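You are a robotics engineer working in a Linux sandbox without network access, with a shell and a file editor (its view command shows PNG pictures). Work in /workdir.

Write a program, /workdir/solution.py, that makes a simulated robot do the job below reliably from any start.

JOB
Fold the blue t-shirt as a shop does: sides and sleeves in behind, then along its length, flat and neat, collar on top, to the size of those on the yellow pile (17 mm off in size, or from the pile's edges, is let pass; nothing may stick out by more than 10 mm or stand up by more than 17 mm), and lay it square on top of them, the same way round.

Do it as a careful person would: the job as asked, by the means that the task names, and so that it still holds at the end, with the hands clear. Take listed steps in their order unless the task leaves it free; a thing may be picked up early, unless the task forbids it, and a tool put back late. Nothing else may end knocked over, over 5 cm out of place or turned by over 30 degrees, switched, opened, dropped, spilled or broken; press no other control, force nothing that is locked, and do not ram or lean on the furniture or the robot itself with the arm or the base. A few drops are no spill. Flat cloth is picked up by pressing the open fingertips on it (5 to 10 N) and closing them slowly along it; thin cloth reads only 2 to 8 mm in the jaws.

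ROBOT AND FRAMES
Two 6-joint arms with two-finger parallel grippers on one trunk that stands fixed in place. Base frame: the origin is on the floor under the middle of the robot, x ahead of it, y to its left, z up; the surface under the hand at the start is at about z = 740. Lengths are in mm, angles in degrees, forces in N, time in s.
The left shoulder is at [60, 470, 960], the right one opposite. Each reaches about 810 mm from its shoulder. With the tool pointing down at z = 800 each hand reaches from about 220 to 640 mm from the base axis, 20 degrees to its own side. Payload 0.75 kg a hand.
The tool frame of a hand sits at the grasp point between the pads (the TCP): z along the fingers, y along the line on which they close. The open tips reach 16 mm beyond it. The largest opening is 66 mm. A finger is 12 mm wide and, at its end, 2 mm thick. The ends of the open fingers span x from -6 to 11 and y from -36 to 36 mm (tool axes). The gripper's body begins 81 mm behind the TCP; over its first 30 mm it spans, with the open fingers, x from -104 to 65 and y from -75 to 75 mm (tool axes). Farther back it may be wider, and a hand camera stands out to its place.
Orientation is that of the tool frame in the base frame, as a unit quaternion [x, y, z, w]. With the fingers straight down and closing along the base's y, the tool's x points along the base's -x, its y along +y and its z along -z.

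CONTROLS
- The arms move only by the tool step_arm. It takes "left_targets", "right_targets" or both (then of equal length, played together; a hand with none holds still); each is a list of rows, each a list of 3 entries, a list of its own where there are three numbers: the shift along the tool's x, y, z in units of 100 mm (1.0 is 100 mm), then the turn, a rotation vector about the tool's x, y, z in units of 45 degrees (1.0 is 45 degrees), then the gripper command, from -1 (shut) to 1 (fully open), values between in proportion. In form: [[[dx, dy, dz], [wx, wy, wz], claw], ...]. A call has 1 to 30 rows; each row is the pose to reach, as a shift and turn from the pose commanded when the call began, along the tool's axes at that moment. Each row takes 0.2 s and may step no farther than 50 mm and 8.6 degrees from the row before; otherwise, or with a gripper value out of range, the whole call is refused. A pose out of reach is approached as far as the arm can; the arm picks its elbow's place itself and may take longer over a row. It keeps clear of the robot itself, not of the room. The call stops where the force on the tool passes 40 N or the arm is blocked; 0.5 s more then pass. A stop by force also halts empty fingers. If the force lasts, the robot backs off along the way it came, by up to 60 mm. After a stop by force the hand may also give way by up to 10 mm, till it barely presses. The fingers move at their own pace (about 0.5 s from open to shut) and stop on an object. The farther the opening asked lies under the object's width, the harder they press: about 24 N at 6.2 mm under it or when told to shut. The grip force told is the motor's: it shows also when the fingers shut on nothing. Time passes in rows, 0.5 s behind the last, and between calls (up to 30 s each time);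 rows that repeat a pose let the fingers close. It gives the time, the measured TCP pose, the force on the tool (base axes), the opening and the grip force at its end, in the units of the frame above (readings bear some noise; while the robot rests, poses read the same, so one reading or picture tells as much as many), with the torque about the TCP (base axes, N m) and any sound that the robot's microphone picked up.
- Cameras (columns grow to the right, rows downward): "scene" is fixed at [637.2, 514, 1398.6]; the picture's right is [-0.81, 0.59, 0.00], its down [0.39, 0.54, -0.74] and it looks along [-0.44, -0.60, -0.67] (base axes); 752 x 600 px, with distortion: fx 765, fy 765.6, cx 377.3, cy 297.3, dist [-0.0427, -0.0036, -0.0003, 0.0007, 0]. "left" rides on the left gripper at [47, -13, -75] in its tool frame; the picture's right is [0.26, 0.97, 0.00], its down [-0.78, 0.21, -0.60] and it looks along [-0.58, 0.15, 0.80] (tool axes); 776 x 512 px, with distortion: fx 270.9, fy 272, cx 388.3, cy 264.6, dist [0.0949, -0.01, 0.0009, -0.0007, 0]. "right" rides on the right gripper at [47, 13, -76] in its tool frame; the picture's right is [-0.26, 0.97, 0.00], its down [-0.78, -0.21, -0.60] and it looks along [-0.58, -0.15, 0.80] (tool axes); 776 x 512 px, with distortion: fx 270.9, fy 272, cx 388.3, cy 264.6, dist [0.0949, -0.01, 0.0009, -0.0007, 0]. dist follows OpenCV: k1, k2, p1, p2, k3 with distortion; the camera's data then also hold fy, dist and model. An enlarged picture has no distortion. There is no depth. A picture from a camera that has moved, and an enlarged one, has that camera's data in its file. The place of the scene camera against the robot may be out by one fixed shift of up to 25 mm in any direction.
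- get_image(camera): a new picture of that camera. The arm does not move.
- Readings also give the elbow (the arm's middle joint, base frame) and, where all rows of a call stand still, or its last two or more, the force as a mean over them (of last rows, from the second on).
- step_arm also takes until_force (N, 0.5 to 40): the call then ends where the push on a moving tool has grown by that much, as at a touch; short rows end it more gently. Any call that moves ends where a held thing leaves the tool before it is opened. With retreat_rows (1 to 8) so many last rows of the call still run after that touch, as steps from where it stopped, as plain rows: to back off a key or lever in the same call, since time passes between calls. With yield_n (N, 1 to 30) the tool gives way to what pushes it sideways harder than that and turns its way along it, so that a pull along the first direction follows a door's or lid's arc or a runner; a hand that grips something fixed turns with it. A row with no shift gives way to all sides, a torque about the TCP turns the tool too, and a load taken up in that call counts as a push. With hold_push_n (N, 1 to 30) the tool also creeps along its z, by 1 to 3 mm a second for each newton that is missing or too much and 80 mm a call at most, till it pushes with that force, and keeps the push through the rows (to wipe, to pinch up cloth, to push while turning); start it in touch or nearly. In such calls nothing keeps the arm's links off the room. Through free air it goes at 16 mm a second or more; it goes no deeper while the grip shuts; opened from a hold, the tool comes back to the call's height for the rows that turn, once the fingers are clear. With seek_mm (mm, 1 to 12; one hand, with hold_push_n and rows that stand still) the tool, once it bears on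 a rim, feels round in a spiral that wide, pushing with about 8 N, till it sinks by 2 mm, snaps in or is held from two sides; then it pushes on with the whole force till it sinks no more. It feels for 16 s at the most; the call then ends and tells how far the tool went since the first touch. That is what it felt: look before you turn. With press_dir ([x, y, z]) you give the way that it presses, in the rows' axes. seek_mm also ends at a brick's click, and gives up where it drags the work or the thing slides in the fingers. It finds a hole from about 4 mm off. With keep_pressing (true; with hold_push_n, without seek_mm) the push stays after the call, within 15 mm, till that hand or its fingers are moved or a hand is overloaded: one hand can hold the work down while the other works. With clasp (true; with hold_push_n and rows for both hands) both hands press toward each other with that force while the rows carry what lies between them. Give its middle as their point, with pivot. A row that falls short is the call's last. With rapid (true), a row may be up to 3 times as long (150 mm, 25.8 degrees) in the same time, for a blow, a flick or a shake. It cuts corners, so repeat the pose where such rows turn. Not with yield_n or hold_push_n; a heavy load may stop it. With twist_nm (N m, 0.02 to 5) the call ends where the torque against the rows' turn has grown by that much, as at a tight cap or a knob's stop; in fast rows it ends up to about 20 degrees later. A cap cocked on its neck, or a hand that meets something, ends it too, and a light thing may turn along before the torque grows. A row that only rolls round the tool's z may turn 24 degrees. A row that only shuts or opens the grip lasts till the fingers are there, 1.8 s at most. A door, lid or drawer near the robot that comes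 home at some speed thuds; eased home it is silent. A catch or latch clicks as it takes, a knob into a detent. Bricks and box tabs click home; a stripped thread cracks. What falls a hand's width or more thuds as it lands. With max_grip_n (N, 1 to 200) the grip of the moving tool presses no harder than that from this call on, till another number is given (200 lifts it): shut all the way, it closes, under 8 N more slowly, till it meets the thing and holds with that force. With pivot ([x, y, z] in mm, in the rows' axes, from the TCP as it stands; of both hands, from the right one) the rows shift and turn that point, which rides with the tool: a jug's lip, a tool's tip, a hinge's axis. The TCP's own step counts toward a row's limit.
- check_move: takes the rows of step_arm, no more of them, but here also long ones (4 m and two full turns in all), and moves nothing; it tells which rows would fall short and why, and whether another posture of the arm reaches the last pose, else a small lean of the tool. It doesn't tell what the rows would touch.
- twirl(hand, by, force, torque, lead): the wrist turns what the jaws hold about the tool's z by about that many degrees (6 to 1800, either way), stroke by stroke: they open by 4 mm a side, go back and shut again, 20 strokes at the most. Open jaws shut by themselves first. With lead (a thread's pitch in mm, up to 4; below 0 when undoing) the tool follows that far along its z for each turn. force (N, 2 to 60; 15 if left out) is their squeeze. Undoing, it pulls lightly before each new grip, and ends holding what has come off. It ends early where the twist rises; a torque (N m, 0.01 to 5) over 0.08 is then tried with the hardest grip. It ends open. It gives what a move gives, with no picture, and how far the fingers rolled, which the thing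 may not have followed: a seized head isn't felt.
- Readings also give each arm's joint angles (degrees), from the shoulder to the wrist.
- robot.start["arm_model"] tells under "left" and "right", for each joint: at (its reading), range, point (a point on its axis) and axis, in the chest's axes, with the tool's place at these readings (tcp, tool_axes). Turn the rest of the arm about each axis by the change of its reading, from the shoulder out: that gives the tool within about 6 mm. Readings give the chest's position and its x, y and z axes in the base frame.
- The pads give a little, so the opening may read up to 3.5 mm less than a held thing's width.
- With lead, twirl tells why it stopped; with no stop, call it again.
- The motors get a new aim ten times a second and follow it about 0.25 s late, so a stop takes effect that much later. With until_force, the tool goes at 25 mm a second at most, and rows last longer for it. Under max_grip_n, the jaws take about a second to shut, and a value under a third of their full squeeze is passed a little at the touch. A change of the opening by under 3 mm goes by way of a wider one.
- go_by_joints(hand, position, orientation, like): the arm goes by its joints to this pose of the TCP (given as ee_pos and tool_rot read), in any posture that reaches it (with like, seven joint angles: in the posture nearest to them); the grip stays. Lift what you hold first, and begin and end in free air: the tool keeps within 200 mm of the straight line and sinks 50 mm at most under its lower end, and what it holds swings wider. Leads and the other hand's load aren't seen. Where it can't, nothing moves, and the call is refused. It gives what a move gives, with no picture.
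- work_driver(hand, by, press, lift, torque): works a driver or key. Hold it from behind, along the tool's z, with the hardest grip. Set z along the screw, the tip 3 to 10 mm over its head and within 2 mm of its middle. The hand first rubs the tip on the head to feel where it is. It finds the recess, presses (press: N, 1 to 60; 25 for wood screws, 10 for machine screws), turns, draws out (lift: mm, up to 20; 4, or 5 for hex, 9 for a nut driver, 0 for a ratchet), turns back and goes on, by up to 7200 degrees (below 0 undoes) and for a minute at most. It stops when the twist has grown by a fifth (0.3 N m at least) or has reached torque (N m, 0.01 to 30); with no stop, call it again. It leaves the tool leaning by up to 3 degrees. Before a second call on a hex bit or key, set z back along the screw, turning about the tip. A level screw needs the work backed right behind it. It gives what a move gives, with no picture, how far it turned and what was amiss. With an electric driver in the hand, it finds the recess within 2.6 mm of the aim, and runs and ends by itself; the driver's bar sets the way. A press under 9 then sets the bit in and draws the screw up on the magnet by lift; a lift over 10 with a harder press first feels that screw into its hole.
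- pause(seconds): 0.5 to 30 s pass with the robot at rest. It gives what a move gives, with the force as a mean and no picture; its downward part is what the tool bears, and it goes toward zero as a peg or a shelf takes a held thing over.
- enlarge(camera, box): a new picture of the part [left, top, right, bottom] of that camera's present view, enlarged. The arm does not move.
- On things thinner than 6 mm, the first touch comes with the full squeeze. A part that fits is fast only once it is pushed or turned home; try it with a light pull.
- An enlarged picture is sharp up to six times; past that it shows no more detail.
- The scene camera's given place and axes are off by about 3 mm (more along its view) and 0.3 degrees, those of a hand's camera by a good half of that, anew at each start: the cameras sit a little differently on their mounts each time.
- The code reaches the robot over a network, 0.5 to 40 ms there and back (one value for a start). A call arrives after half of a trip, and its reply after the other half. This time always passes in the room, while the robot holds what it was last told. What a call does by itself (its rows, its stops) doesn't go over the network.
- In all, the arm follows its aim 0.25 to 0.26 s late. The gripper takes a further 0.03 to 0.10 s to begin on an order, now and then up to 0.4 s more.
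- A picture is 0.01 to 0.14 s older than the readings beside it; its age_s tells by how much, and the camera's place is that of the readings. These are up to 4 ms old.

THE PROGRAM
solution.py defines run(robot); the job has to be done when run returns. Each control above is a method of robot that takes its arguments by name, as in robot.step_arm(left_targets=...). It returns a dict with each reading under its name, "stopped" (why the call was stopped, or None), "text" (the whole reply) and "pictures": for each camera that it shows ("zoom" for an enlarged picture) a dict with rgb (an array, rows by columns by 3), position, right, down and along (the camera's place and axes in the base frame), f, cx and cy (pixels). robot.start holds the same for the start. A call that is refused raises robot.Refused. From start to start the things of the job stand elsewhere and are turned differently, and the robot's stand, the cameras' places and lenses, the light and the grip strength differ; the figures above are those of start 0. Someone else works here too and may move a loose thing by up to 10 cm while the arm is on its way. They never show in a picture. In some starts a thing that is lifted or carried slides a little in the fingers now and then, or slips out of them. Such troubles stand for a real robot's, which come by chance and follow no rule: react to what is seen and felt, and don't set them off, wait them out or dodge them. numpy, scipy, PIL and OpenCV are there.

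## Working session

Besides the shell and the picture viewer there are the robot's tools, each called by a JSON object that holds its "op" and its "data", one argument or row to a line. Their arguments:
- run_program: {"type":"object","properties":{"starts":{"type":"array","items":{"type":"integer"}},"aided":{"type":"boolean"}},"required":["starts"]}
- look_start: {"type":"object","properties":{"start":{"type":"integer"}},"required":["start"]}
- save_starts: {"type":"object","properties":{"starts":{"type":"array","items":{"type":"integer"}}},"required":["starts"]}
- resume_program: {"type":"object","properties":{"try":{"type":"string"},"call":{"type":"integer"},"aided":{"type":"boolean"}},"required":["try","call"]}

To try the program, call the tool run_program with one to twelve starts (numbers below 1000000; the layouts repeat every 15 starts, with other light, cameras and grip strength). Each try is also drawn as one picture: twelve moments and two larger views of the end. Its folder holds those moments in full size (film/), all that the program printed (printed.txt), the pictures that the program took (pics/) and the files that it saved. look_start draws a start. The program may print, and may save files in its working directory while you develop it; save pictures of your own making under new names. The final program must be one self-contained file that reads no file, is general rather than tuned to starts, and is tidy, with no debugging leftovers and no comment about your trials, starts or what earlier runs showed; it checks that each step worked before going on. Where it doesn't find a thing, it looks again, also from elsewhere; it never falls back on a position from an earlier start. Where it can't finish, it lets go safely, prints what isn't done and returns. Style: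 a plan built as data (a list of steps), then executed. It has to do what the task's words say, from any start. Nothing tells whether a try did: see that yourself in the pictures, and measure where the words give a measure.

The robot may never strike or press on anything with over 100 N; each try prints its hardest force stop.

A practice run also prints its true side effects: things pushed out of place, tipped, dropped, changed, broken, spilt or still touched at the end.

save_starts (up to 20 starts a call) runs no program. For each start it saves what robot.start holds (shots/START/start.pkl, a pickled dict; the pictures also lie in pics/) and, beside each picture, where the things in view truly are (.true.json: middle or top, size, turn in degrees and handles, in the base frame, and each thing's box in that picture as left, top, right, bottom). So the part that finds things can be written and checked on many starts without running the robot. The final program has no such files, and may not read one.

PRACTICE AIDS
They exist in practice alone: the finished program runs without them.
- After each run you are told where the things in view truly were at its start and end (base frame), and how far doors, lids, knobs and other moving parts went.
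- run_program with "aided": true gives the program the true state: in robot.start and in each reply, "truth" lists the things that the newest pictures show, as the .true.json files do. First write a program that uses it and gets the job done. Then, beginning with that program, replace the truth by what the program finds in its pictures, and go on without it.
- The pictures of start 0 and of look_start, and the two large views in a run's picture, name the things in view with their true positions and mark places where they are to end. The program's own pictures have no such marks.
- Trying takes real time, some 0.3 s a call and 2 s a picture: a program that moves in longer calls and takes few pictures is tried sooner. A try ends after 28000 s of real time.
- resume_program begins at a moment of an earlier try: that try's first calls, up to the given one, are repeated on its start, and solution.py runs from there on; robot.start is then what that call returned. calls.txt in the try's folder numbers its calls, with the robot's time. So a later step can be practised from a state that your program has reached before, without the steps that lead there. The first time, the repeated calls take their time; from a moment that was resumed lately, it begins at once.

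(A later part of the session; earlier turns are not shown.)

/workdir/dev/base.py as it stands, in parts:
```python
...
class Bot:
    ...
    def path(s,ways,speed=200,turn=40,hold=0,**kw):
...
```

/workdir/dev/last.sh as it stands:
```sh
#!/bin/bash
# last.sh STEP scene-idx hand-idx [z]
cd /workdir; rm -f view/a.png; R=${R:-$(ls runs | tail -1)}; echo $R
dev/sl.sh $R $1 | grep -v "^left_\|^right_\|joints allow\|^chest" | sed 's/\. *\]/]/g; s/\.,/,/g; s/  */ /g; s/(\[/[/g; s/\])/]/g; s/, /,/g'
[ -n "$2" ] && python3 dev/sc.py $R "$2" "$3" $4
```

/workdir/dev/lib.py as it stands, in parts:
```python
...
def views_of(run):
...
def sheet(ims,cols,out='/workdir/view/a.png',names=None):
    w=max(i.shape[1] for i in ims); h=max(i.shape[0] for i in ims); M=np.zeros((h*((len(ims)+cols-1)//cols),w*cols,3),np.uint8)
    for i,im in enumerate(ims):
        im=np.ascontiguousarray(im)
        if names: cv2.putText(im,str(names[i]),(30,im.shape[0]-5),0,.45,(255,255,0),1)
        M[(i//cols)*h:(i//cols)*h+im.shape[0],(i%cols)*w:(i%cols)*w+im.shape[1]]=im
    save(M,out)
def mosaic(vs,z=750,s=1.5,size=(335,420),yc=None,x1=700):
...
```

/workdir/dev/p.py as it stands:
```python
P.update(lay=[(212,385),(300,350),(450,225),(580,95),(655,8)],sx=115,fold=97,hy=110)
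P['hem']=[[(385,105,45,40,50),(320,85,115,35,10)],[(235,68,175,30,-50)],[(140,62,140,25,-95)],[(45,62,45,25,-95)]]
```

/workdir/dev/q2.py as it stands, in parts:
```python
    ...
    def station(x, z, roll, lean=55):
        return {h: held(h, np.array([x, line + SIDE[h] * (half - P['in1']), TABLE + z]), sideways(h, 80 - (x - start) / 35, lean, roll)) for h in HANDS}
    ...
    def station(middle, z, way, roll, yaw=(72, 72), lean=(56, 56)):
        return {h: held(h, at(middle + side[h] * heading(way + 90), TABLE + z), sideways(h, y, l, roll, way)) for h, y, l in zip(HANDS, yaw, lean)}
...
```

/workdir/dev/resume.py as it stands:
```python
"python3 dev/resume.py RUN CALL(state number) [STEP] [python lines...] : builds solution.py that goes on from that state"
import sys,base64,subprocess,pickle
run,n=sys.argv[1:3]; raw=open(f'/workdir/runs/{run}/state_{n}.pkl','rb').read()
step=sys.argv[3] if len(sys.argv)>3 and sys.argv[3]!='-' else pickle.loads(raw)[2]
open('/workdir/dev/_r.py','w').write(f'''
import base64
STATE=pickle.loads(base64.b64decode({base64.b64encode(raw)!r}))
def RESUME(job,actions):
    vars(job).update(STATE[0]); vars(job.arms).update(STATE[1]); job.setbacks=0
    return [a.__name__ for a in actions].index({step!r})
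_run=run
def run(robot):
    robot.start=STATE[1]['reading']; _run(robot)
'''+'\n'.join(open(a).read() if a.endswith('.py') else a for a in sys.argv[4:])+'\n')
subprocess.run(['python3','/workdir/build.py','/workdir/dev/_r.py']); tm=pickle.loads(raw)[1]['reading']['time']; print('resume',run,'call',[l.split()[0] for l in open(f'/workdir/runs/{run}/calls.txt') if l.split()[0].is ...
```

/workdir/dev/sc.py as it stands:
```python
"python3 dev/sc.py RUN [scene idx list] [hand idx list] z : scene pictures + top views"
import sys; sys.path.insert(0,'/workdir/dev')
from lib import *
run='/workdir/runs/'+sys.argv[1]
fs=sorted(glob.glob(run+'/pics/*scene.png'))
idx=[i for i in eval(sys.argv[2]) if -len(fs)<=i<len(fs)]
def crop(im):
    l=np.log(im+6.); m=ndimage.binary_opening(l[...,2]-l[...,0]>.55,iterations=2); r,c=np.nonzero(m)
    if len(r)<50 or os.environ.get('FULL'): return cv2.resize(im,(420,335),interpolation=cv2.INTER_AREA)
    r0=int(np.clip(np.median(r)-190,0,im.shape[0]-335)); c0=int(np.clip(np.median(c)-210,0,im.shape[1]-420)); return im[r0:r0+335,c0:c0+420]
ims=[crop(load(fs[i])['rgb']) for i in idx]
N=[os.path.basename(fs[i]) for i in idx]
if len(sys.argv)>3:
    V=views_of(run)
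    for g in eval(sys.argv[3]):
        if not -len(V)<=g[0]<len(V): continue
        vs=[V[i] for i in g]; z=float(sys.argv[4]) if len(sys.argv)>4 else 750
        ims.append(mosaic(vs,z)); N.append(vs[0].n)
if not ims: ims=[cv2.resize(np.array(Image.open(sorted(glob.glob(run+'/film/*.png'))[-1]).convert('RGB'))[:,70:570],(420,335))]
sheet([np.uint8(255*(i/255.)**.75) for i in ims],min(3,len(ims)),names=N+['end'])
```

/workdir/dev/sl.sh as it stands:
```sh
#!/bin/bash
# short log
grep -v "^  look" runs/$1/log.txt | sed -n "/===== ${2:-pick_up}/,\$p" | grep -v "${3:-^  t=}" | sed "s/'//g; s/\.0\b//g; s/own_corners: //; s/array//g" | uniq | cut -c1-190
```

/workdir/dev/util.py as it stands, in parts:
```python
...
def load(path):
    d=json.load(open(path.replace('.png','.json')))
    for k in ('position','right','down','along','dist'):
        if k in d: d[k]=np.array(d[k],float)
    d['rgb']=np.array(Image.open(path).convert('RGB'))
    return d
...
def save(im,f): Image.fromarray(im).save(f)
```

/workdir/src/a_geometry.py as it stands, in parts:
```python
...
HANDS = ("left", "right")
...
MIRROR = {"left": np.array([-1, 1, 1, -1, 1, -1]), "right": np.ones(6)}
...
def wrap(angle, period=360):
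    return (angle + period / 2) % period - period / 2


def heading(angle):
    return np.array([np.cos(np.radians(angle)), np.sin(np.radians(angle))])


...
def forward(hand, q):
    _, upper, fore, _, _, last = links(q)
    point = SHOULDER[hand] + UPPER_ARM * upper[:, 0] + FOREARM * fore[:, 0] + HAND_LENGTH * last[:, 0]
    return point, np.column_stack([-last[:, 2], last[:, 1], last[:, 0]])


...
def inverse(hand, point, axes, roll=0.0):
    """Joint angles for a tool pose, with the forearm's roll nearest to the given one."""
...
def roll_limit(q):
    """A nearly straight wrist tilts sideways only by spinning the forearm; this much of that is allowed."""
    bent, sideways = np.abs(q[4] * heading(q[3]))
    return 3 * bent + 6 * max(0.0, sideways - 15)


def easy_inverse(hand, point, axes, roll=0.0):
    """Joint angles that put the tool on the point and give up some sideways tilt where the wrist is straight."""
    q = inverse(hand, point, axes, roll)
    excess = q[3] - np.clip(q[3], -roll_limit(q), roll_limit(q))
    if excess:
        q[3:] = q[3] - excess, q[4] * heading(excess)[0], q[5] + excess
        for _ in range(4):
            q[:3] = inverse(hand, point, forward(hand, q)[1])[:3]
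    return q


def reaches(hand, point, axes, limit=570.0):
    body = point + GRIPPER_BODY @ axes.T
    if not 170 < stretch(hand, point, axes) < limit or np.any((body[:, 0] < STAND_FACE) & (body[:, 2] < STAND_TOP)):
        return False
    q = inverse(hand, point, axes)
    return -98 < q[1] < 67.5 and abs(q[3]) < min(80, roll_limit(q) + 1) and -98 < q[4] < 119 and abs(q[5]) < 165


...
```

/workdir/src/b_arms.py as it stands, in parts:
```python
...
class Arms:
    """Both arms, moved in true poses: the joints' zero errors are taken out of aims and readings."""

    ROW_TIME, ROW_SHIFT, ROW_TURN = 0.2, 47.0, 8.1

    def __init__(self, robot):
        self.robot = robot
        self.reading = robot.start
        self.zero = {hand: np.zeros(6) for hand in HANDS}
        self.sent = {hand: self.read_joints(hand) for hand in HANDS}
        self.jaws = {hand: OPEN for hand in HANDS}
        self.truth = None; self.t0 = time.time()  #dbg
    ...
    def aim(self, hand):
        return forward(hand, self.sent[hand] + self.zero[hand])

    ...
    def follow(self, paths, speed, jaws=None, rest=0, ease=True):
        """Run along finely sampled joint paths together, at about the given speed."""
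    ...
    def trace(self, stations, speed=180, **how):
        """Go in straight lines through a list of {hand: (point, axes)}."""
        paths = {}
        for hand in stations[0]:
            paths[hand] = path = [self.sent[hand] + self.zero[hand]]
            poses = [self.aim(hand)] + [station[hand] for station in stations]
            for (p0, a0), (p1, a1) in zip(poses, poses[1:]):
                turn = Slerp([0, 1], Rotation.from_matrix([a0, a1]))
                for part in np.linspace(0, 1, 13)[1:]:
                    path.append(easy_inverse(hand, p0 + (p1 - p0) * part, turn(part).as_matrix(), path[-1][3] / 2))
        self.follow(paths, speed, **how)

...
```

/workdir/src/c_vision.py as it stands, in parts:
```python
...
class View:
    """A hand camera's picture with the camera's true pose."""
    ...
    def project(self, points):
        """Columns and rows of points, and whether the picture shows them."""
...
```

{"op": "resume_program", "data": {
  "try": "057_start7",
  "call": 138,
  "aided": true
}}

```text
start 7: the program ran to its end; ended at 338 s after 69 calls; force stops 0; side effects: none; picture: runs/058_start7/film.png
truly, at the start (base frame, mm): blue t-shirt middle [423.0, 50.0, 768.0], its own corners (two of the hem, then the upper outer ends) [[493.0, 16.0, 742.0], [396.0, 16.0, 741.0], [459.0, 129.0, 741.0], [460.0, 83.0, 777.0]], the middle of its top edge [447.0, 87.0, 769.0], 22% lying open; folded yellow t-shirt middle [399.0, 338.0, 771.0], turned -90.0 degrees; folded yellow t-shirt middle [409.0, 341.0, 750.0], turned -93.0 degrees; red tape gun middle [539.0, -306.0, 769.0], turned 10.0 degrees
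truly, at the end (base frame, mm): blue t-shirt middle [487.0, -1.0, 756.0], its own corners (two of the hem, then the upper outer ends) [[587.0, -57.0, 758.0], [547.0, 42.0, 769.0], [446.0, 71.0, 751.0], [440.0, -91.0, 751.0]], the middle of its top edge [603.0, 4.0, 742.0], 29% lying open
truly, parts that move: brown carton left top flap turns from 90 (shut) to 0 (open) degrees: 0 at the start, 0 to 0 on the way, 0 at the end; brown carton front top flap turns from 90 (shut) to 0 (open) degrees: 0 at the start, 0 to 0 on the way, 0 at the end; brown carton left wall turns from 90 (shut) to 0 (open) degrees: 2 at the start, 2 to 2 on the way, 2 at the end; brown carton left bottom flap turns from 90 (shut) to 0 (open) degrees: 0 at the start, 0 to 0 on the way, 0 at the end; brown carton front bottom flap turns from 90 (shut) to 0 (open) degrees: 0 at the start, 0 to 0 on the way, 0 at the end; light switch rocker turns from -7 (shut) to 7 (open) degrees: 7 at the start, 7 to 7 on the way, 7 at the end
```

```bash
cd /workdir; dev/last.sh fold_left_flap "[2,4,5,6,7]" "[[0,1,2,3],[4,5,6,7],[8,9,10,11],[14,15,16,17]]" 755 | grep -v truth
```

```text
058_start7
===== fold_left_flap call 1 t 242.7
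hem 228 -13 [629.5 111.2 740] 52.60091247849126
pinch miss {left: [1.3,0.8,3.8]}
peek left [[628,28,764],[ 295,-200,1155]] [[[623,-144,742],[625,23,770],[351,45,760],[364,-56,759]],[252,-5,742],783] [[399,338,771],-90),[409,341,750]
===== fold_right_flap call 18 t 267.1
hem 236 -6 [ 625.4 -135.2 740] -73.67677242423736
pinch miss {right: [1.4,1.1,8.6]}
peek right [[ 294,133,1153],[644,-45,779]] [[[655,-49,780],[607,42,773],[351,45,760],[371,-56,760]],[254,-9,742],784] [[399,338,771],-90),[409,341,750]
===== fold_length call 33 t 288.9
peek strip [[ 298,136,1149],[ 296,-201,1158]] [[[638,-85,770],[594,21,773],[347,47,760],[363,-54,760]],[248,-3,742],778] []
strip 232 658 -7 {left: [268,76,740],right: [268,-90,740]}
touch {left: np.float64(770.0144134192147),right: np.float64(773.4850404632339)} {left: np.float64(775.6721505862984),right: np.float64(778.3917891205408)}
scoop {left: [ 2.1,-9.1,7.8],right: [ 1.2,8.7,10.5]}
peek scooped [[287,56,766],[286,-71,769]] [[[638,-85,770],[594,21,773],[347,47,760],[363,-54,760]],[248,-3,742],778] [[399,338,771],-90),[409,341,750],
widths [4.1,2.9] [[287.6,55. ,765.8],[284.3,-69.2,767.6]]
peek lifted [[266,70,898],[267,-83,901]] [[[578,-56,767],[524,31,775],[322,48,837],[314,-48,831]],[224,2,890],919] [[399,338,771],-90),[409,341,750],-
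peek mid [[505,69,853],[505,-84,854]] [[[579,-57,767],[526,33,776],[431,70,755],[406,-81,754]],[532,4,815],866] [[399,338,771],-90),[409,341,750],-93)
peek laid [[580,70,782],[584,-84,783]] [[[588,-57,760],[549,42,768],[447,71,752],[441,-90,753]],[604,4,742],791] [[399,338,771],-90),[409,341,750],-93
===== transfer call 57 t 323.9
pile ([394,332],0,[214,178])
peek packet [[ 295,134,1152],[ 296,-199,1156]] [[[587,-57,758],[547,42,769],[446,71,751],[440,-91,751]],[603,4,742],787] []
packet [496. -3] 0 [218. 220]
===== end call 70
```

View /workdir/view/a.png

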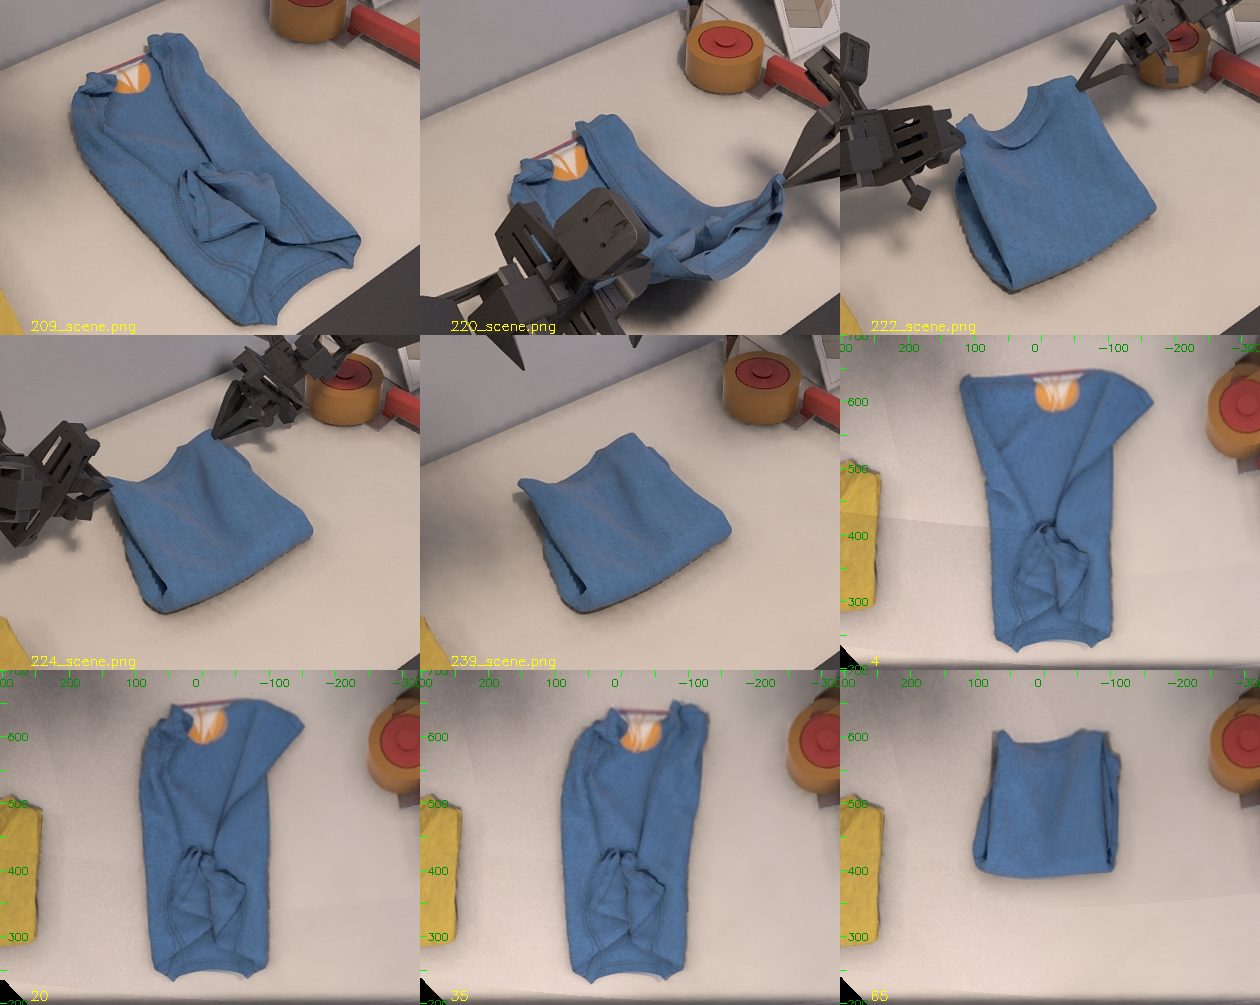

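```bash
cd /workdir; sed -n 1,80p dev/lib.py | cut -c1-220; cat > /tmp/pv.py <<'E'
import sys; sys.path.insert(0,'/workdir/dev')
from lib import *
V=views_of('/workdir/runs/058_start7')
ims=[]
for v in V[12:14]:
    im=cv2.resize(v.rgb,None,fx=3,fy=3,interpolation=cv2.INTER_CUBIC)
    for c,yaw,z,col in (((399,338),-90,782,(255,0,0)),((409,341),-93,750,(0,0,255))):
        pts=np.array([[*(np.array(c)+a*94.5*heading(yaw)+b*114.5*heading(yaw+90)),z] for a,b in ((1,1),(1,-1),(-1,-1),(-1,1),(1,1))])
        pts=np.vstack([np.linspace(p,q,10) for p,q in zip(pts,pts[1:])])
        u,w,_=v.project(pts); cv2.polylines(im,[np.int32(np.c_[u,w]*3+1)],False,col,1)
    r,c=int(w.mean()*3),int(u.mean()*3); ims.append(im[max(0,r-300):r+300,max(0,c-300):c+300])
Image.fromarray(np.hstack(ims)).save('/workdir/view/a.png')
E
python3 /tmp/pv.py
```

```text
import sys,os,glob,json,re,numpy as np,cv2,runpy
from PIL import Image
sys.path.insert(0,'/workdir/dev')
from util import load,save
_c=os.getcwd(); os.chdir('/tmp')
exec(''.join(open(f).read() for f in sorted(glob.glob('/workdir/src/*.py'))))
os.chdir(_c)
def log(*a): print(*a)
def views_of(run):
    "views of a try, from its log"
    L=[(m.group(1),int(m.group(2)),json.loads(m.group(3))) for m in re.finditer(r'look (\w+) (\d+) (.*)',open(run+'/log.txt').read())]
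    fs=sorted(f for f in glob.glob(run+'/pics/*.png') if re.search(r'\d_(left|right).png',f))[-len(L):]
    V=[]
    for f,(h,n,(q,z)) in zip(fs,L):
        assert h in f,(f,h)
        v=View(h,load(f),np.array(q),np.array(z)); v.n=n; v.f=f; V.append(v)
    return V
def top(v,z=742,xr=(170,720),yr=(-450,450),s=1.5,dim=True):
    xs=np.arange(xr[1],xr[0],-s); ys=np.arange(yr[1],yr[0],-s)
    P=np.stack(list(np.meshgrid(xs,ys,indexing='ij'))+[np.full((len(xs),len(ys)),z)],-1)
    c,r,ok=v.project(P); im=cv2.remap(v.rgb,np.float32(c),np.float32(r),cv2.INTER_LINEAR)
    if dim: im[~ok]=im[~ok]//2
    for x in range(200,800,100): cv2.line(im,(0,int((xr[1]-x)/s)),(8,int((xr[1]-x)/s)),(0,255,0)); cv2.putText(im,str(x),(9,int((xr[1]-x)/s)+4),0,.35,(0,255,0))
    for y in range(-600,700,100): cv2.line(im,(int((yr[1]-y)/s),0),(int((yr[1]-y)/s),8),(0,255,0)); cv2.putText(im,str(y),(int((yr[1]-y)/s)-10,18),0,.35,(0,255,0))
    return im
def raw(v,k=.5): return cv2.resize(v.rgb[::-1,::-1],None,fx=k,fy=k,interpolation=cv2.INTER_AREA)
def sheet(ims,cols,out='/workdir/view/a.png',names=None):
    w=max(i.shape[1] for i in ims); h=max(i.shape[0] for i in ims); M=np.zeros((h*((len(ims)+cols-1)//cols),w*cols,3),np.uint8)
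    for i,im in enumerate(ims):
        im=np.ascontiguousarray(im)
        if names: cv2.putText(im,str(names[i]),(30,im.shape[0]-5),0,.45,(255,255,0),1)
        M[(i//cols)*h:(i//cols)*h+im.shape[0],(i%cols)*w:(i%cols)*w+im.shape[1]]=im
    save(M,out)
def mosaic(vs,z=750,s=1.5,size=(335,420),yc=None,x1=700):
    if yc is None:
        try: yc=GRID[shirt_map(vs,z)][:,1].mean()
        except Setback: yc=0
    xs=x1-s*np.arange(size[0]); ys=yc+s*size[1]/2-s*np.arange(size[1])
    Pn=np.stack(list(np.meshgrid(xs,ys,indexing='ij'))+[np.full(size,z)],-1); T=np.zeros(size+(3,)); W=np.zeros(size)
    for v in vs:
        c,r,ok=v.project(Pn); d=np.linalg.norm(Pn-v.position,axis=-1); w=ok*((v.position[2]-z)/d)**30/d**2
        T+=w[...,None]*cv2.remap(v.rgb,np.float32(c),np.float32(r),cv2.INTER_CUBIC); W+=w
    im=np.uint8(T/np.maximum(W,1e-300)[...,None])
    for x in range(200,800,50): cv2.line(im,(0,int((x1-x)/s)),(6,int((x1-x)/s)),(0,255,0)); x%100 or cv2.putText(im,str(x),(7,int((x1-x)/s)+4),0,.35,(0,120,0))
    for y in range(-600,700,50): cv2.line(im,(int((ys[0]-y)/s),0),(int((ys[0]-y)/s),6),(0,255,0)); y%100 or cv2.putText(im,str(y),(int((ys[0]-y)/s)-10,16),0,.35,(0,120,0))
    return im
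```

View /workdir/view/a.png

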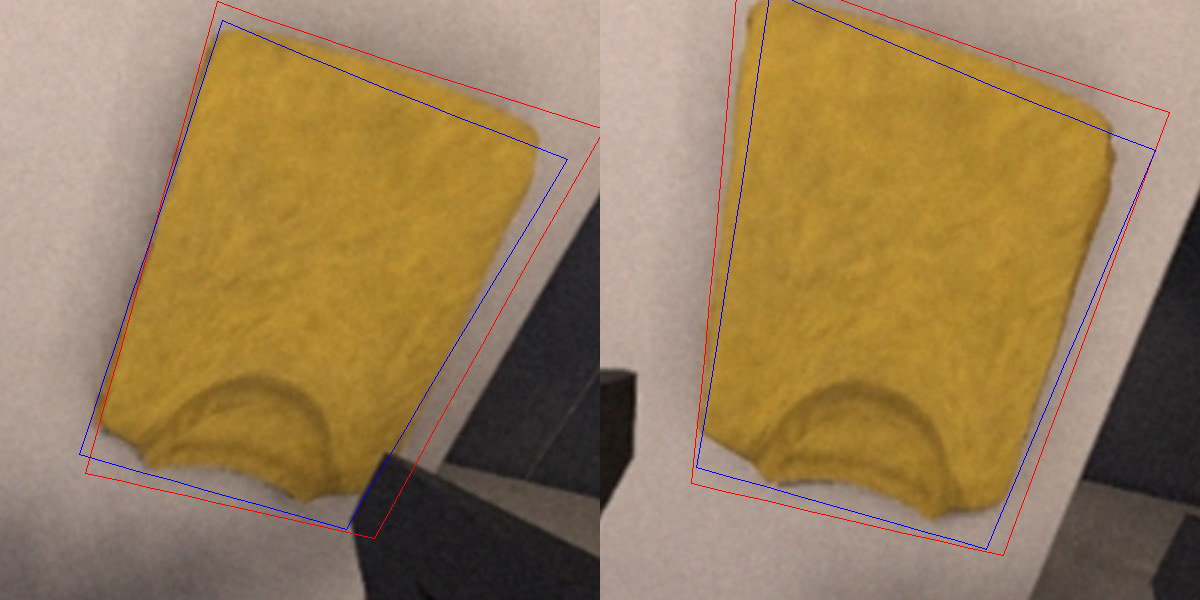

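```bash
cd /workdir; sed -i 's/stop=1/stop=0/; s/s2=55/s2=50/' dev/q2.py; python3 dev/resume.py 058_start7 57 - dev/p.py dev/q1.py dev/q2.py
```

```text
resume 058_start7 call ['194'] transfer
```

{"op": "resume_program", "data": {
  "try": "058_start7",
  "call": 194,
  "aided": true
}}

```text
start 7: the program crashed; ended at 366 s after 28 calls; force stops 0; side effects: boat tee is still touched; picture: runs/059_start7/film.png
truly, at the start (base frame, mm): blue t-shirt middle [423.0, 50.0, 768.0], its own corners (two of the hem, then the upper outer ends) [[493.0, 16.0, 742.0], [396.0, 16.0, 741.0], [459.0, 129.0, 741.0], [460.0, 83.0, 777.0]], the middle of its top edge [447.0, 87.0, 769.0], 22% lying open; folded yellow t-shirt middle [399.0, 338.0, 771.0], turned -90.0 degrees; folded yellow t-shirt middle [409.0, 341.0, 750.0], turned -93.0 degrees; red tape gun middle [539.0, -306.0, 769.0], turned 10.0 degrees
truly, at the end (base frame, mm): blue t-shirt middle [413.0, 4.0, 896.0], its own corners (two of the hem, then the upper outer ends) [[458.0, -59.0, 965.0], [408.0, 62.0, 942.0], [419.0, 82.0, 871.0], [413.0, -89.0, 843.0]], the middle of its top edge [465.0, -9.0, 969.0], 14% lying open; red tape gun middle [539.0, -306.0, 769.0], turned 10.0 degrees; folded yellow t-shirt middle [399.0, 338.0, 771.0], turned -90.0 degrees; folded yellow t-shirt middle [409.0, 341.0, 750.0], turned -93.0 degrees; brown carton left top flap middle [435.0, -455.0, 749.0], turned to 0.0 degrees (shut 90.0, open 0.0); brown carton left wall middle [345.0, -455.0, 749.0], turned to 2.0 degrees (shut 90.0, open 0.0)
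truly, parts that move: brown carton left top flap turns from 90 (shut) to 0 (open) degrees: 0 at the start, 0 to 0 on the way, 0 at the end; brown carton front top flap turns from 90 (shut) to 0 (open) degrees: 0 at the start, 0 to 0 on the way, 0 at the end; brown carton left wall turns from 90 (shut) to 0 (open) degrees: 2 at the start, 2 to 2 on the way, 2 at the end; brown carton left bottom flap turns from 90 (shut) to 0 (open) degrees: 0 at the start, 0 to 0 on the way, 0 at the end; brown carton front bottom flap turns from 90 (shut) to 0 (open) degrees: 0 at the start, 0 to 0 on the way, 0 at the end; light switch rocker turns from -7 (shut) to 7 (open) degrees: 7 at the start, 7 to 7 on the way, 7 at the end
Traceback (most recent call last):
  File "solution.py", line 920, in run
    robot.start=STATE[1]['reading']; _run(robot)
                                     ~~~~^^^^^^^
  File "solution.py", line 901, in run
    again = action(job)
  File "solution.py", line 1068, in transfer
    arms.trace([over(160, 205, -45)], 120); peek(arms, 'over')
    ~~~~~~~~~~^^^^^^^^^^^^^^^^^^^^^^^^^^^^
  File "solution.py", line 283, in trace
    self.follow(paths, speed, **how)
    ~~~~~~~~~~~^^^^^^^^^^^^^^^^^^^^^
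  File "solution.py", line 263, in follow
    self.play(tracks)
    ~~~~~~~~~^^^^^^^^
  File "solution.py", line 231, in play
    self.reading = self.robot.step_arm(**targets)
                   ~~~~~~~~~~~~~~~~~~~^^^^^^^^^^^
Refused: row 16 steps farther than a row can; nothing moved
```

```bash
cd /workdir; dev/last.sh transfer "[1,2,3,4,5,6,7]" "[[6,7]]" 800 | grep -v truth
```

```text
059_start7
===== transfer call 1 t 323.9
pile ([394,332],0,[214,178])
peek packet [[ 296,135,1152],[ 296,-199,1156]] [[[580,-56,767],[533,52,757],[447,68,748],[438,-90,754]],[594,-6,754],787] []
packet [498. 4.9] 2.2906100749969482 [221.9 209.4]
edges {left: [556.1,78.2,740],right: [563.1,-96.3,740]}
touch {left: np.float64(775.7444342549376),right: np.float64(779.9738241402529)} {left: np.float64(775.6969829740799),right: np.float64(779.988940056359)}
scoop {left: [ 8.9,-2.9,-1.8],right: [5.4,3.7,2.5]}
peek scooped [[567,55,766],[568,-72,771]] [[[580,-56,767],[533,51,758],[447,68,748],[438,-90,754]],[594,-6,753],788] [[399,338,771],-90),[409,341,750],
widths [8.5,4.4]
peek lifted [[437,55,956],[441,-71,957]] [[[459,-59,965],[408,62,942],[418,82,871],[412,-90,843]],[465,-9,969],985] [[399,338,771],-90),[409,341,750],
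```

View /workdir/view/a.png

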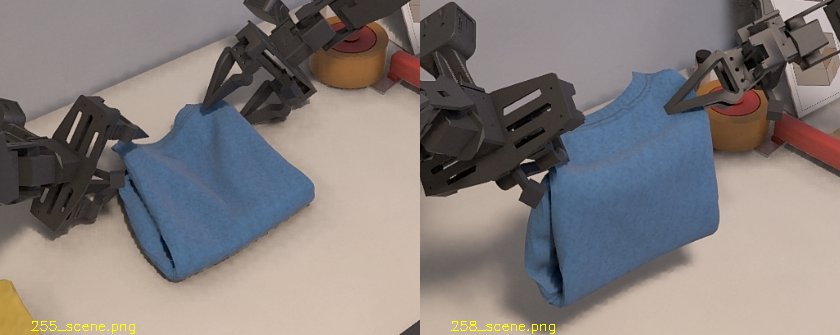

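```bash
cd /workdir; python3 - <<'E'
s=open('src/a_geometry.py').read()
a=s.index("def easy_inverse"); b=s.index("def reaches")
s=s[:a]+'''def with_roll(hand, point, q, roll):
    """Joint angles near q with the given roll of the forearm: the tool stays on the point and tilts a little."""
    excess = wrap(q[3] - roll)
    q = np.r_[q[:3], roll, q[4] * heading(excess)[0], wrap(q[5] + excess)]
    for _ in range(5 if excess else 0):
        q[:3] = inverse(hand, point, forward(hand, q)[1])[:3]
    return q


def easy_inverse(hand, point, axes):
    q = inverse(hand, point, axes)
    return with_roll(hand, point, q, np.clip(q[3], -roll_limit(q), roll_limit(q)))


def joint_path(hand, start, poses):
    """Joint angles along tool poses; the wrist turns over only where it cannot keep its usual posture."""
    path = [start] + [easy_inverse(hand, *pose) for pose in poses]
    if np.abs(np.diff(path, axis=0)[:, 3:]).max() < 45:
        return path
    path = [start]
    for point, axes in poses:
        last = path[-1]
        q = inverse(hand, point, axes, last[3])
        roll = last[3] + wrap(q[3] - last[3]) * q[4] ** 2 / (q[4] ** 2 + 8 ** 2)
        q = with_roll(hand, point, q, np.clip(roll, -165, 165))
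        path.append(np.r_[q[:5], np.clip(last[5] + wrap(q[5] - last[5]), -165, 165)])
    return path


'''+s[b:]
open('src/a_geometry.py','w').write(s)
s=open('src/b_arms.py').read()
a=s.index("            paths[hand] = path = [self.sent"); b=s.index("        self.follow(paths, speed, **how)")
s=s[:a]+'''            stops, poses = [self.aim(hand)] + [station[hand] for station in stations], []
            for (p0, a0), (p1, a1) in zip(stops, stops[1:]):
                parts = np.linspace(0, 1, 21)[1:]
                poses += zip(p0 + np.outer(parts, p1 - p0), Slerp([0, 1], Rotation.from_matrix([a0, a1]))(parts).as_matrix())
            paths[hand] = joint_path(hand, self.sent[hand] + self.zero[hand], poses)
'''+s[b:]
s=s.replace("47.0, 8.1","46.0, 7.8")
open('src/b_arms.py','w').write(s)
E
python3 dev/resume.py 058_start7 57 - dev/p.py dev/q1.py dev/q2.py
```

```text
resume 058_start7 call ['194'] transfer
```

{"op": "resume_program", "data": {
  "try": "058_start7",
  "call": 194,
  "aided": true
}}

```text
start 7: the program ran to its end; ended at 391 s after 44 calls; force stops 0; side effects: none; picture: runs/060_start7/film.png
truly, at the start (base frame, mm): blue t-shirt middle [423.0, 50.0, 768.0], its own corners (two of the hem, then the upper outer ends) [[493.0, 16.0, 742.0], [396.0, 16.0, 741.0], [459.0, 129.0, 741.0], [460.0, 83.0, 777.0]], the middle of its top edge [447.0, 87.0, 769.0], 22% lying open; folded yellow t-shirt middle [399.0, 338.0, 771.0], turned -90.0 degrees; folded yellow t-shirt middle [409.0, 341.0, 750.0], turned -93.0 degrees; red tape gun middle [539.0, -306.0, 769.0], turned 10.0 degrees
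truly, at the end (base frame, mm): blue t-shirt middle [377.0, 303.0, 785.0], its own corners (two of the hem, then the upper outer ends) [[477.0, 244.0, 760.0], [414.0, 367.0, 800.0], [341.0, 378.0, 788.0], [335.0, 217.0, 742.0]], the middle of its top edge [489.0, 298.0, 784.0], 28% lying open; brown carton left wall middle [345.0, -455.0, 749.0], turned to 2.0 degrees (shut 90.0, open 0.0); folded yellow t-shirt middle [417.0, 367.0, 771.0], turned -87.0 degrees; brown carton left bottom flap middle [255.0, -455.0, 749.0], turned to 0.0 degrees (shut 90.0, open 0.0); brown carton left top flap middle [435.0, -455.0, 749.0], turned to 0.0 degrees (shut 90.0, open 0.0); red tape gun middle [539.0, -306.0, 769.0], turned 10.0 degrees; brown carton middle [345.0, -490.0, 742.0], turned -90.0 degrees; brown carton front bottom flap middle [251.0, -490.0, 742.0], turned to 0.0 degrees (shut 90.0, open 0.0); brown carton front top flap middle [439.0, -490.0, 742.0], turned to 0.0 degrees (shut 90.0, open 0.0)
truly, parts that move: brown carton left top flap turns from 90 (shut) to 0 (open) degrees: 0 at the start, 0 to 0 on the way, 0 at the end; brown carton front top flap turns from 90 (shut) to 0 (open) degrees: 0 at the start, 0 to 0 on the way, 0 at the end; brown carton left wall turns from 90 (shut) to 0 (open) degrees: 2 at the start, 2 to 2 on the way, 2 at the end; light switch rocker turns from -7 (shut) to 7 (open) degrees: 7 at the start, 7 to 7 on the way, 7 at the end; brown carton left bottom flap turns from 90 (shut) to 0 (open) degrees: 0 at the start, 0 to 0 on the way, 0 at the end; brown carton front bottom flap turns from 90 (shut) to 0 (open) degrees: 0 at the start, 0 to 0 on the way, 0 at the end
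```

```bash
cd /workdir; R=$(ls runs | tail -1); grep -v "look \|truth\|^left_\|^right_\|chest\|allow" runs/$R/log.txt | sed -n '/^widths/,$p' | sed 's/\.0\b//g; s/\. *\]/]/g; s/  */ /g' | cut -c1-170; FULL=1 python3 dev/sc.py $R "[3,4,5,6,7]" "[[6,7]]" 800
```

```text
widths [8.8, 4.6]
 t=365.6 r=68 #26 l [433. 66. 985] err [ -0.2 0.3 -18.7] rot 2 w 8.5 F [5.6, -4.4, -1.6] q [-39. 15. 98. -50. 31. 22]
 t=365.6 r=68 #26 r [438. -87. 979] err [ -2.6 2.4 -16.4] rot 2 w 4.4 F [4.2, 4.5, -3] q [ 31. 19. 112. 113. 46. -89]
peek lifted [array([437., 55., 956]), array([439., -70., 958])] [[[457, -57, 966], [407, 63, 942], [423, 82, 872], [411, -88, 845]], [465, -9, 967], 985] [([399, 338, 771
 t=369.5 r=84 #28 l [246. 320. 998] err [-2.4 -3. -0.6] rot 1 w 8.5 F [1.4, -4.9, 0.2] q [ -6. -39. 147. -48. 61. 41]
 t=369.5 r=84 #28 r [245. 168. 991] err [ -1.3 -1.8 -13.1] rot 1 w 4.2 F [-1.9, -3.6, -0.3] q [ 73. 32. 87. 165. 16. -117]
peek over [array([247., 306., 986]), array([247., 182., 974])] [[[262, 193, 980], [218, 316, 972], [233, 339, 902], [215, 172, 859]], [272, 240, 984], 1012] [([399, 338, 
 t=373.8 r=106 #30 l [406. 320. 835] err [-6.7 -2.7 -6.2] rot 1 w 8.2 F [-4.5, -0.5, 1.4] q [ -3. 17. 131. -76. 43. 48]
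 t=373.8 r=106 #30 r [405. 170. 831] err [ -8.8 -2.6 -15.1] rot 2 w 4.2 F [-1.9, -3.2, 4.5] q [ 60. 58. 60. 93. 7. -12]
peek laid [array([403., 307., 818]), array([401., 180., 808])] [[[418, 185, 801], [366, 303, 818], [301, 332, 788], [291, 170, 747]], [434, 237, 807], 847] [([399, 338, 7
 t=375.4 r=114 #32 r [405. 170. 833] err [ -6.4 -4. -17.9] rot 2 w 50.3 F [-1.3, -1.8, 4.7] q [ 60. 58. 60. 92. 7. -11]
 t=377.3 r=122 #33 r [381. 112. 906] err [ -6.5 1.5 -23.8] rot 2 w 50.3 F [1.7, 4.2, -4.1] q [ 59. 39. 83. 115. 9. -35]
peek right off [array([404., 308., 817]), array([380., 127., 874])] [[[428, 195, 750], [368, 303, 819], [302, 331, 788], [290, 174, 745]], [440, 253, 785], 847] [([399, 3
 t=380.1 r=136 #35 l [451. 390. 835] err [-6.2 -4.2 -6.8] rot 1 w 8.2 F [-4.4, -0.9, 0.6] q [ 9. 22. 120. -64. 51. 44]
peek dragged [array([448., 375., 817]), array([380., 126., 874])] [[[478, 248, 773], [412, 369, 820], [342, 378, 790], [336, 216, 747]], [483, 316, 788], 847] [([417, 367
 t=381.7 r=144 #37 l [451. 390. 837] err [-6.3 -3. -8.6] rot 1 w 50.2 F [-3.3, -1.1, 0.2] q [ 9. 22. 120. -64. 51. 44]
 t=383.4 r=147 #38 l [436. 437. 927] err [ -5.3 -4. -13.2] rot 2 w 50.2 F [0.4, -0.6, -2.1] q [ 17. 9. 117. -52. 64. 32]
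 t=387 r=149 #40 r [ 330. -300. 1100] err [ 1.3 2.7 -7.3] rot 1 w 50.3 F [2.4, 1.8, 1.4] q [32. -7. 91. 0. 97. 32]
 t=389.8 r=150 #41 l [ 330. 200. 1150] err [ 4.4 0.2 -14.1] rot 2 w 65.1 F [1.2, 0.1, -2.7] q [-45. 8. 63. 0. 110. -45]
 t=391.3 r=152 #43 l [ 330. 330. 1150] err [ 2.9 -3.1 -6.9] rot 1 w 65.1 F [4.2, -3.1, 3.7] q [-27. -8. 82. 0. 106. -27]
peek done [array([ 333., 327., 1127]), array([ 330., -298., 1077])] [[[477, 244, 760], [414, 367, 800], [341, 378, 788], [335, 217, 742]], [489, 298, 784], 825] [([417, 3
===== end call 45
```

View /workdir/view/a.png

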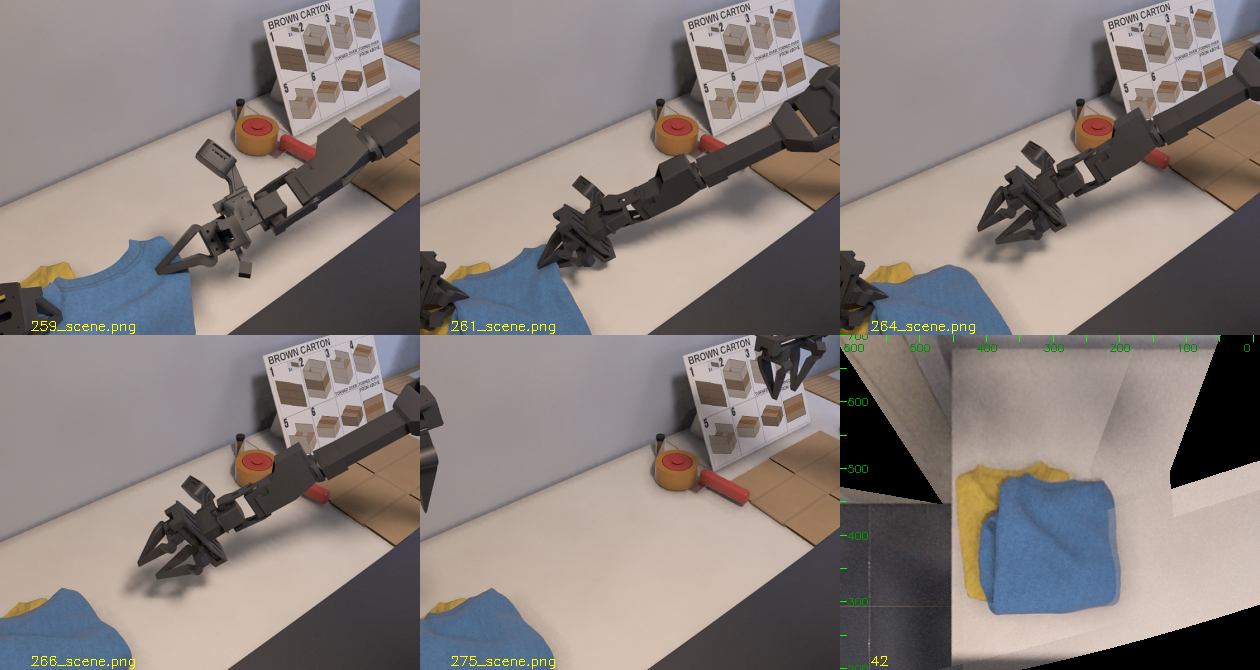

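```bash
cd /workdir; cat > /tmp/tv.py <<'E'
import sys; sys.path.insert(0,'/workdir/dev')
from lib import *
import pickle
ims=[];N=[]
for s in range(15):
    st=pickle.load(open(f'/workdir/shots/{s}/start.pkl','rb'))
    V=[View(h,st['pictures'][h],np.delete(st[h+'_joint angles'],2)*MIRROR[h],np.zeros(6)) for h in HANDS]
    im=mosaic(V,742,s=3.2,size=(200,410),yc=0,x1=800)
    p=st['pictures']['scene']
    xs=800-3.2*np.arange(200); ys=3.2*205-3.2*np.arange(410)
    Pn=np.stack(list(np.meshgrid(xs,ys,indexing='ij'))+[np.full((200,410),742.)],-1)
    L=(Pn-p['position'])@np.column_stack([p['right'],p['down'],p['along']])
    u=L[...,0]/L[...,2]*p['f']+p['cx']; v=L[...,1]/L[...,2]*p['f']+p['cy']
    sc=cv2.remap(p['rgb'],np.float32(u),np.float32(v),cv2.INTER_LINEAR)
    m=im.sum(2)==0; im[m]=sc[m]
    ims.append(im);N.append(s)
sheet(ims,3,names=N)
E
python3 /tmp/tv.py
```

```text
(no output)
```

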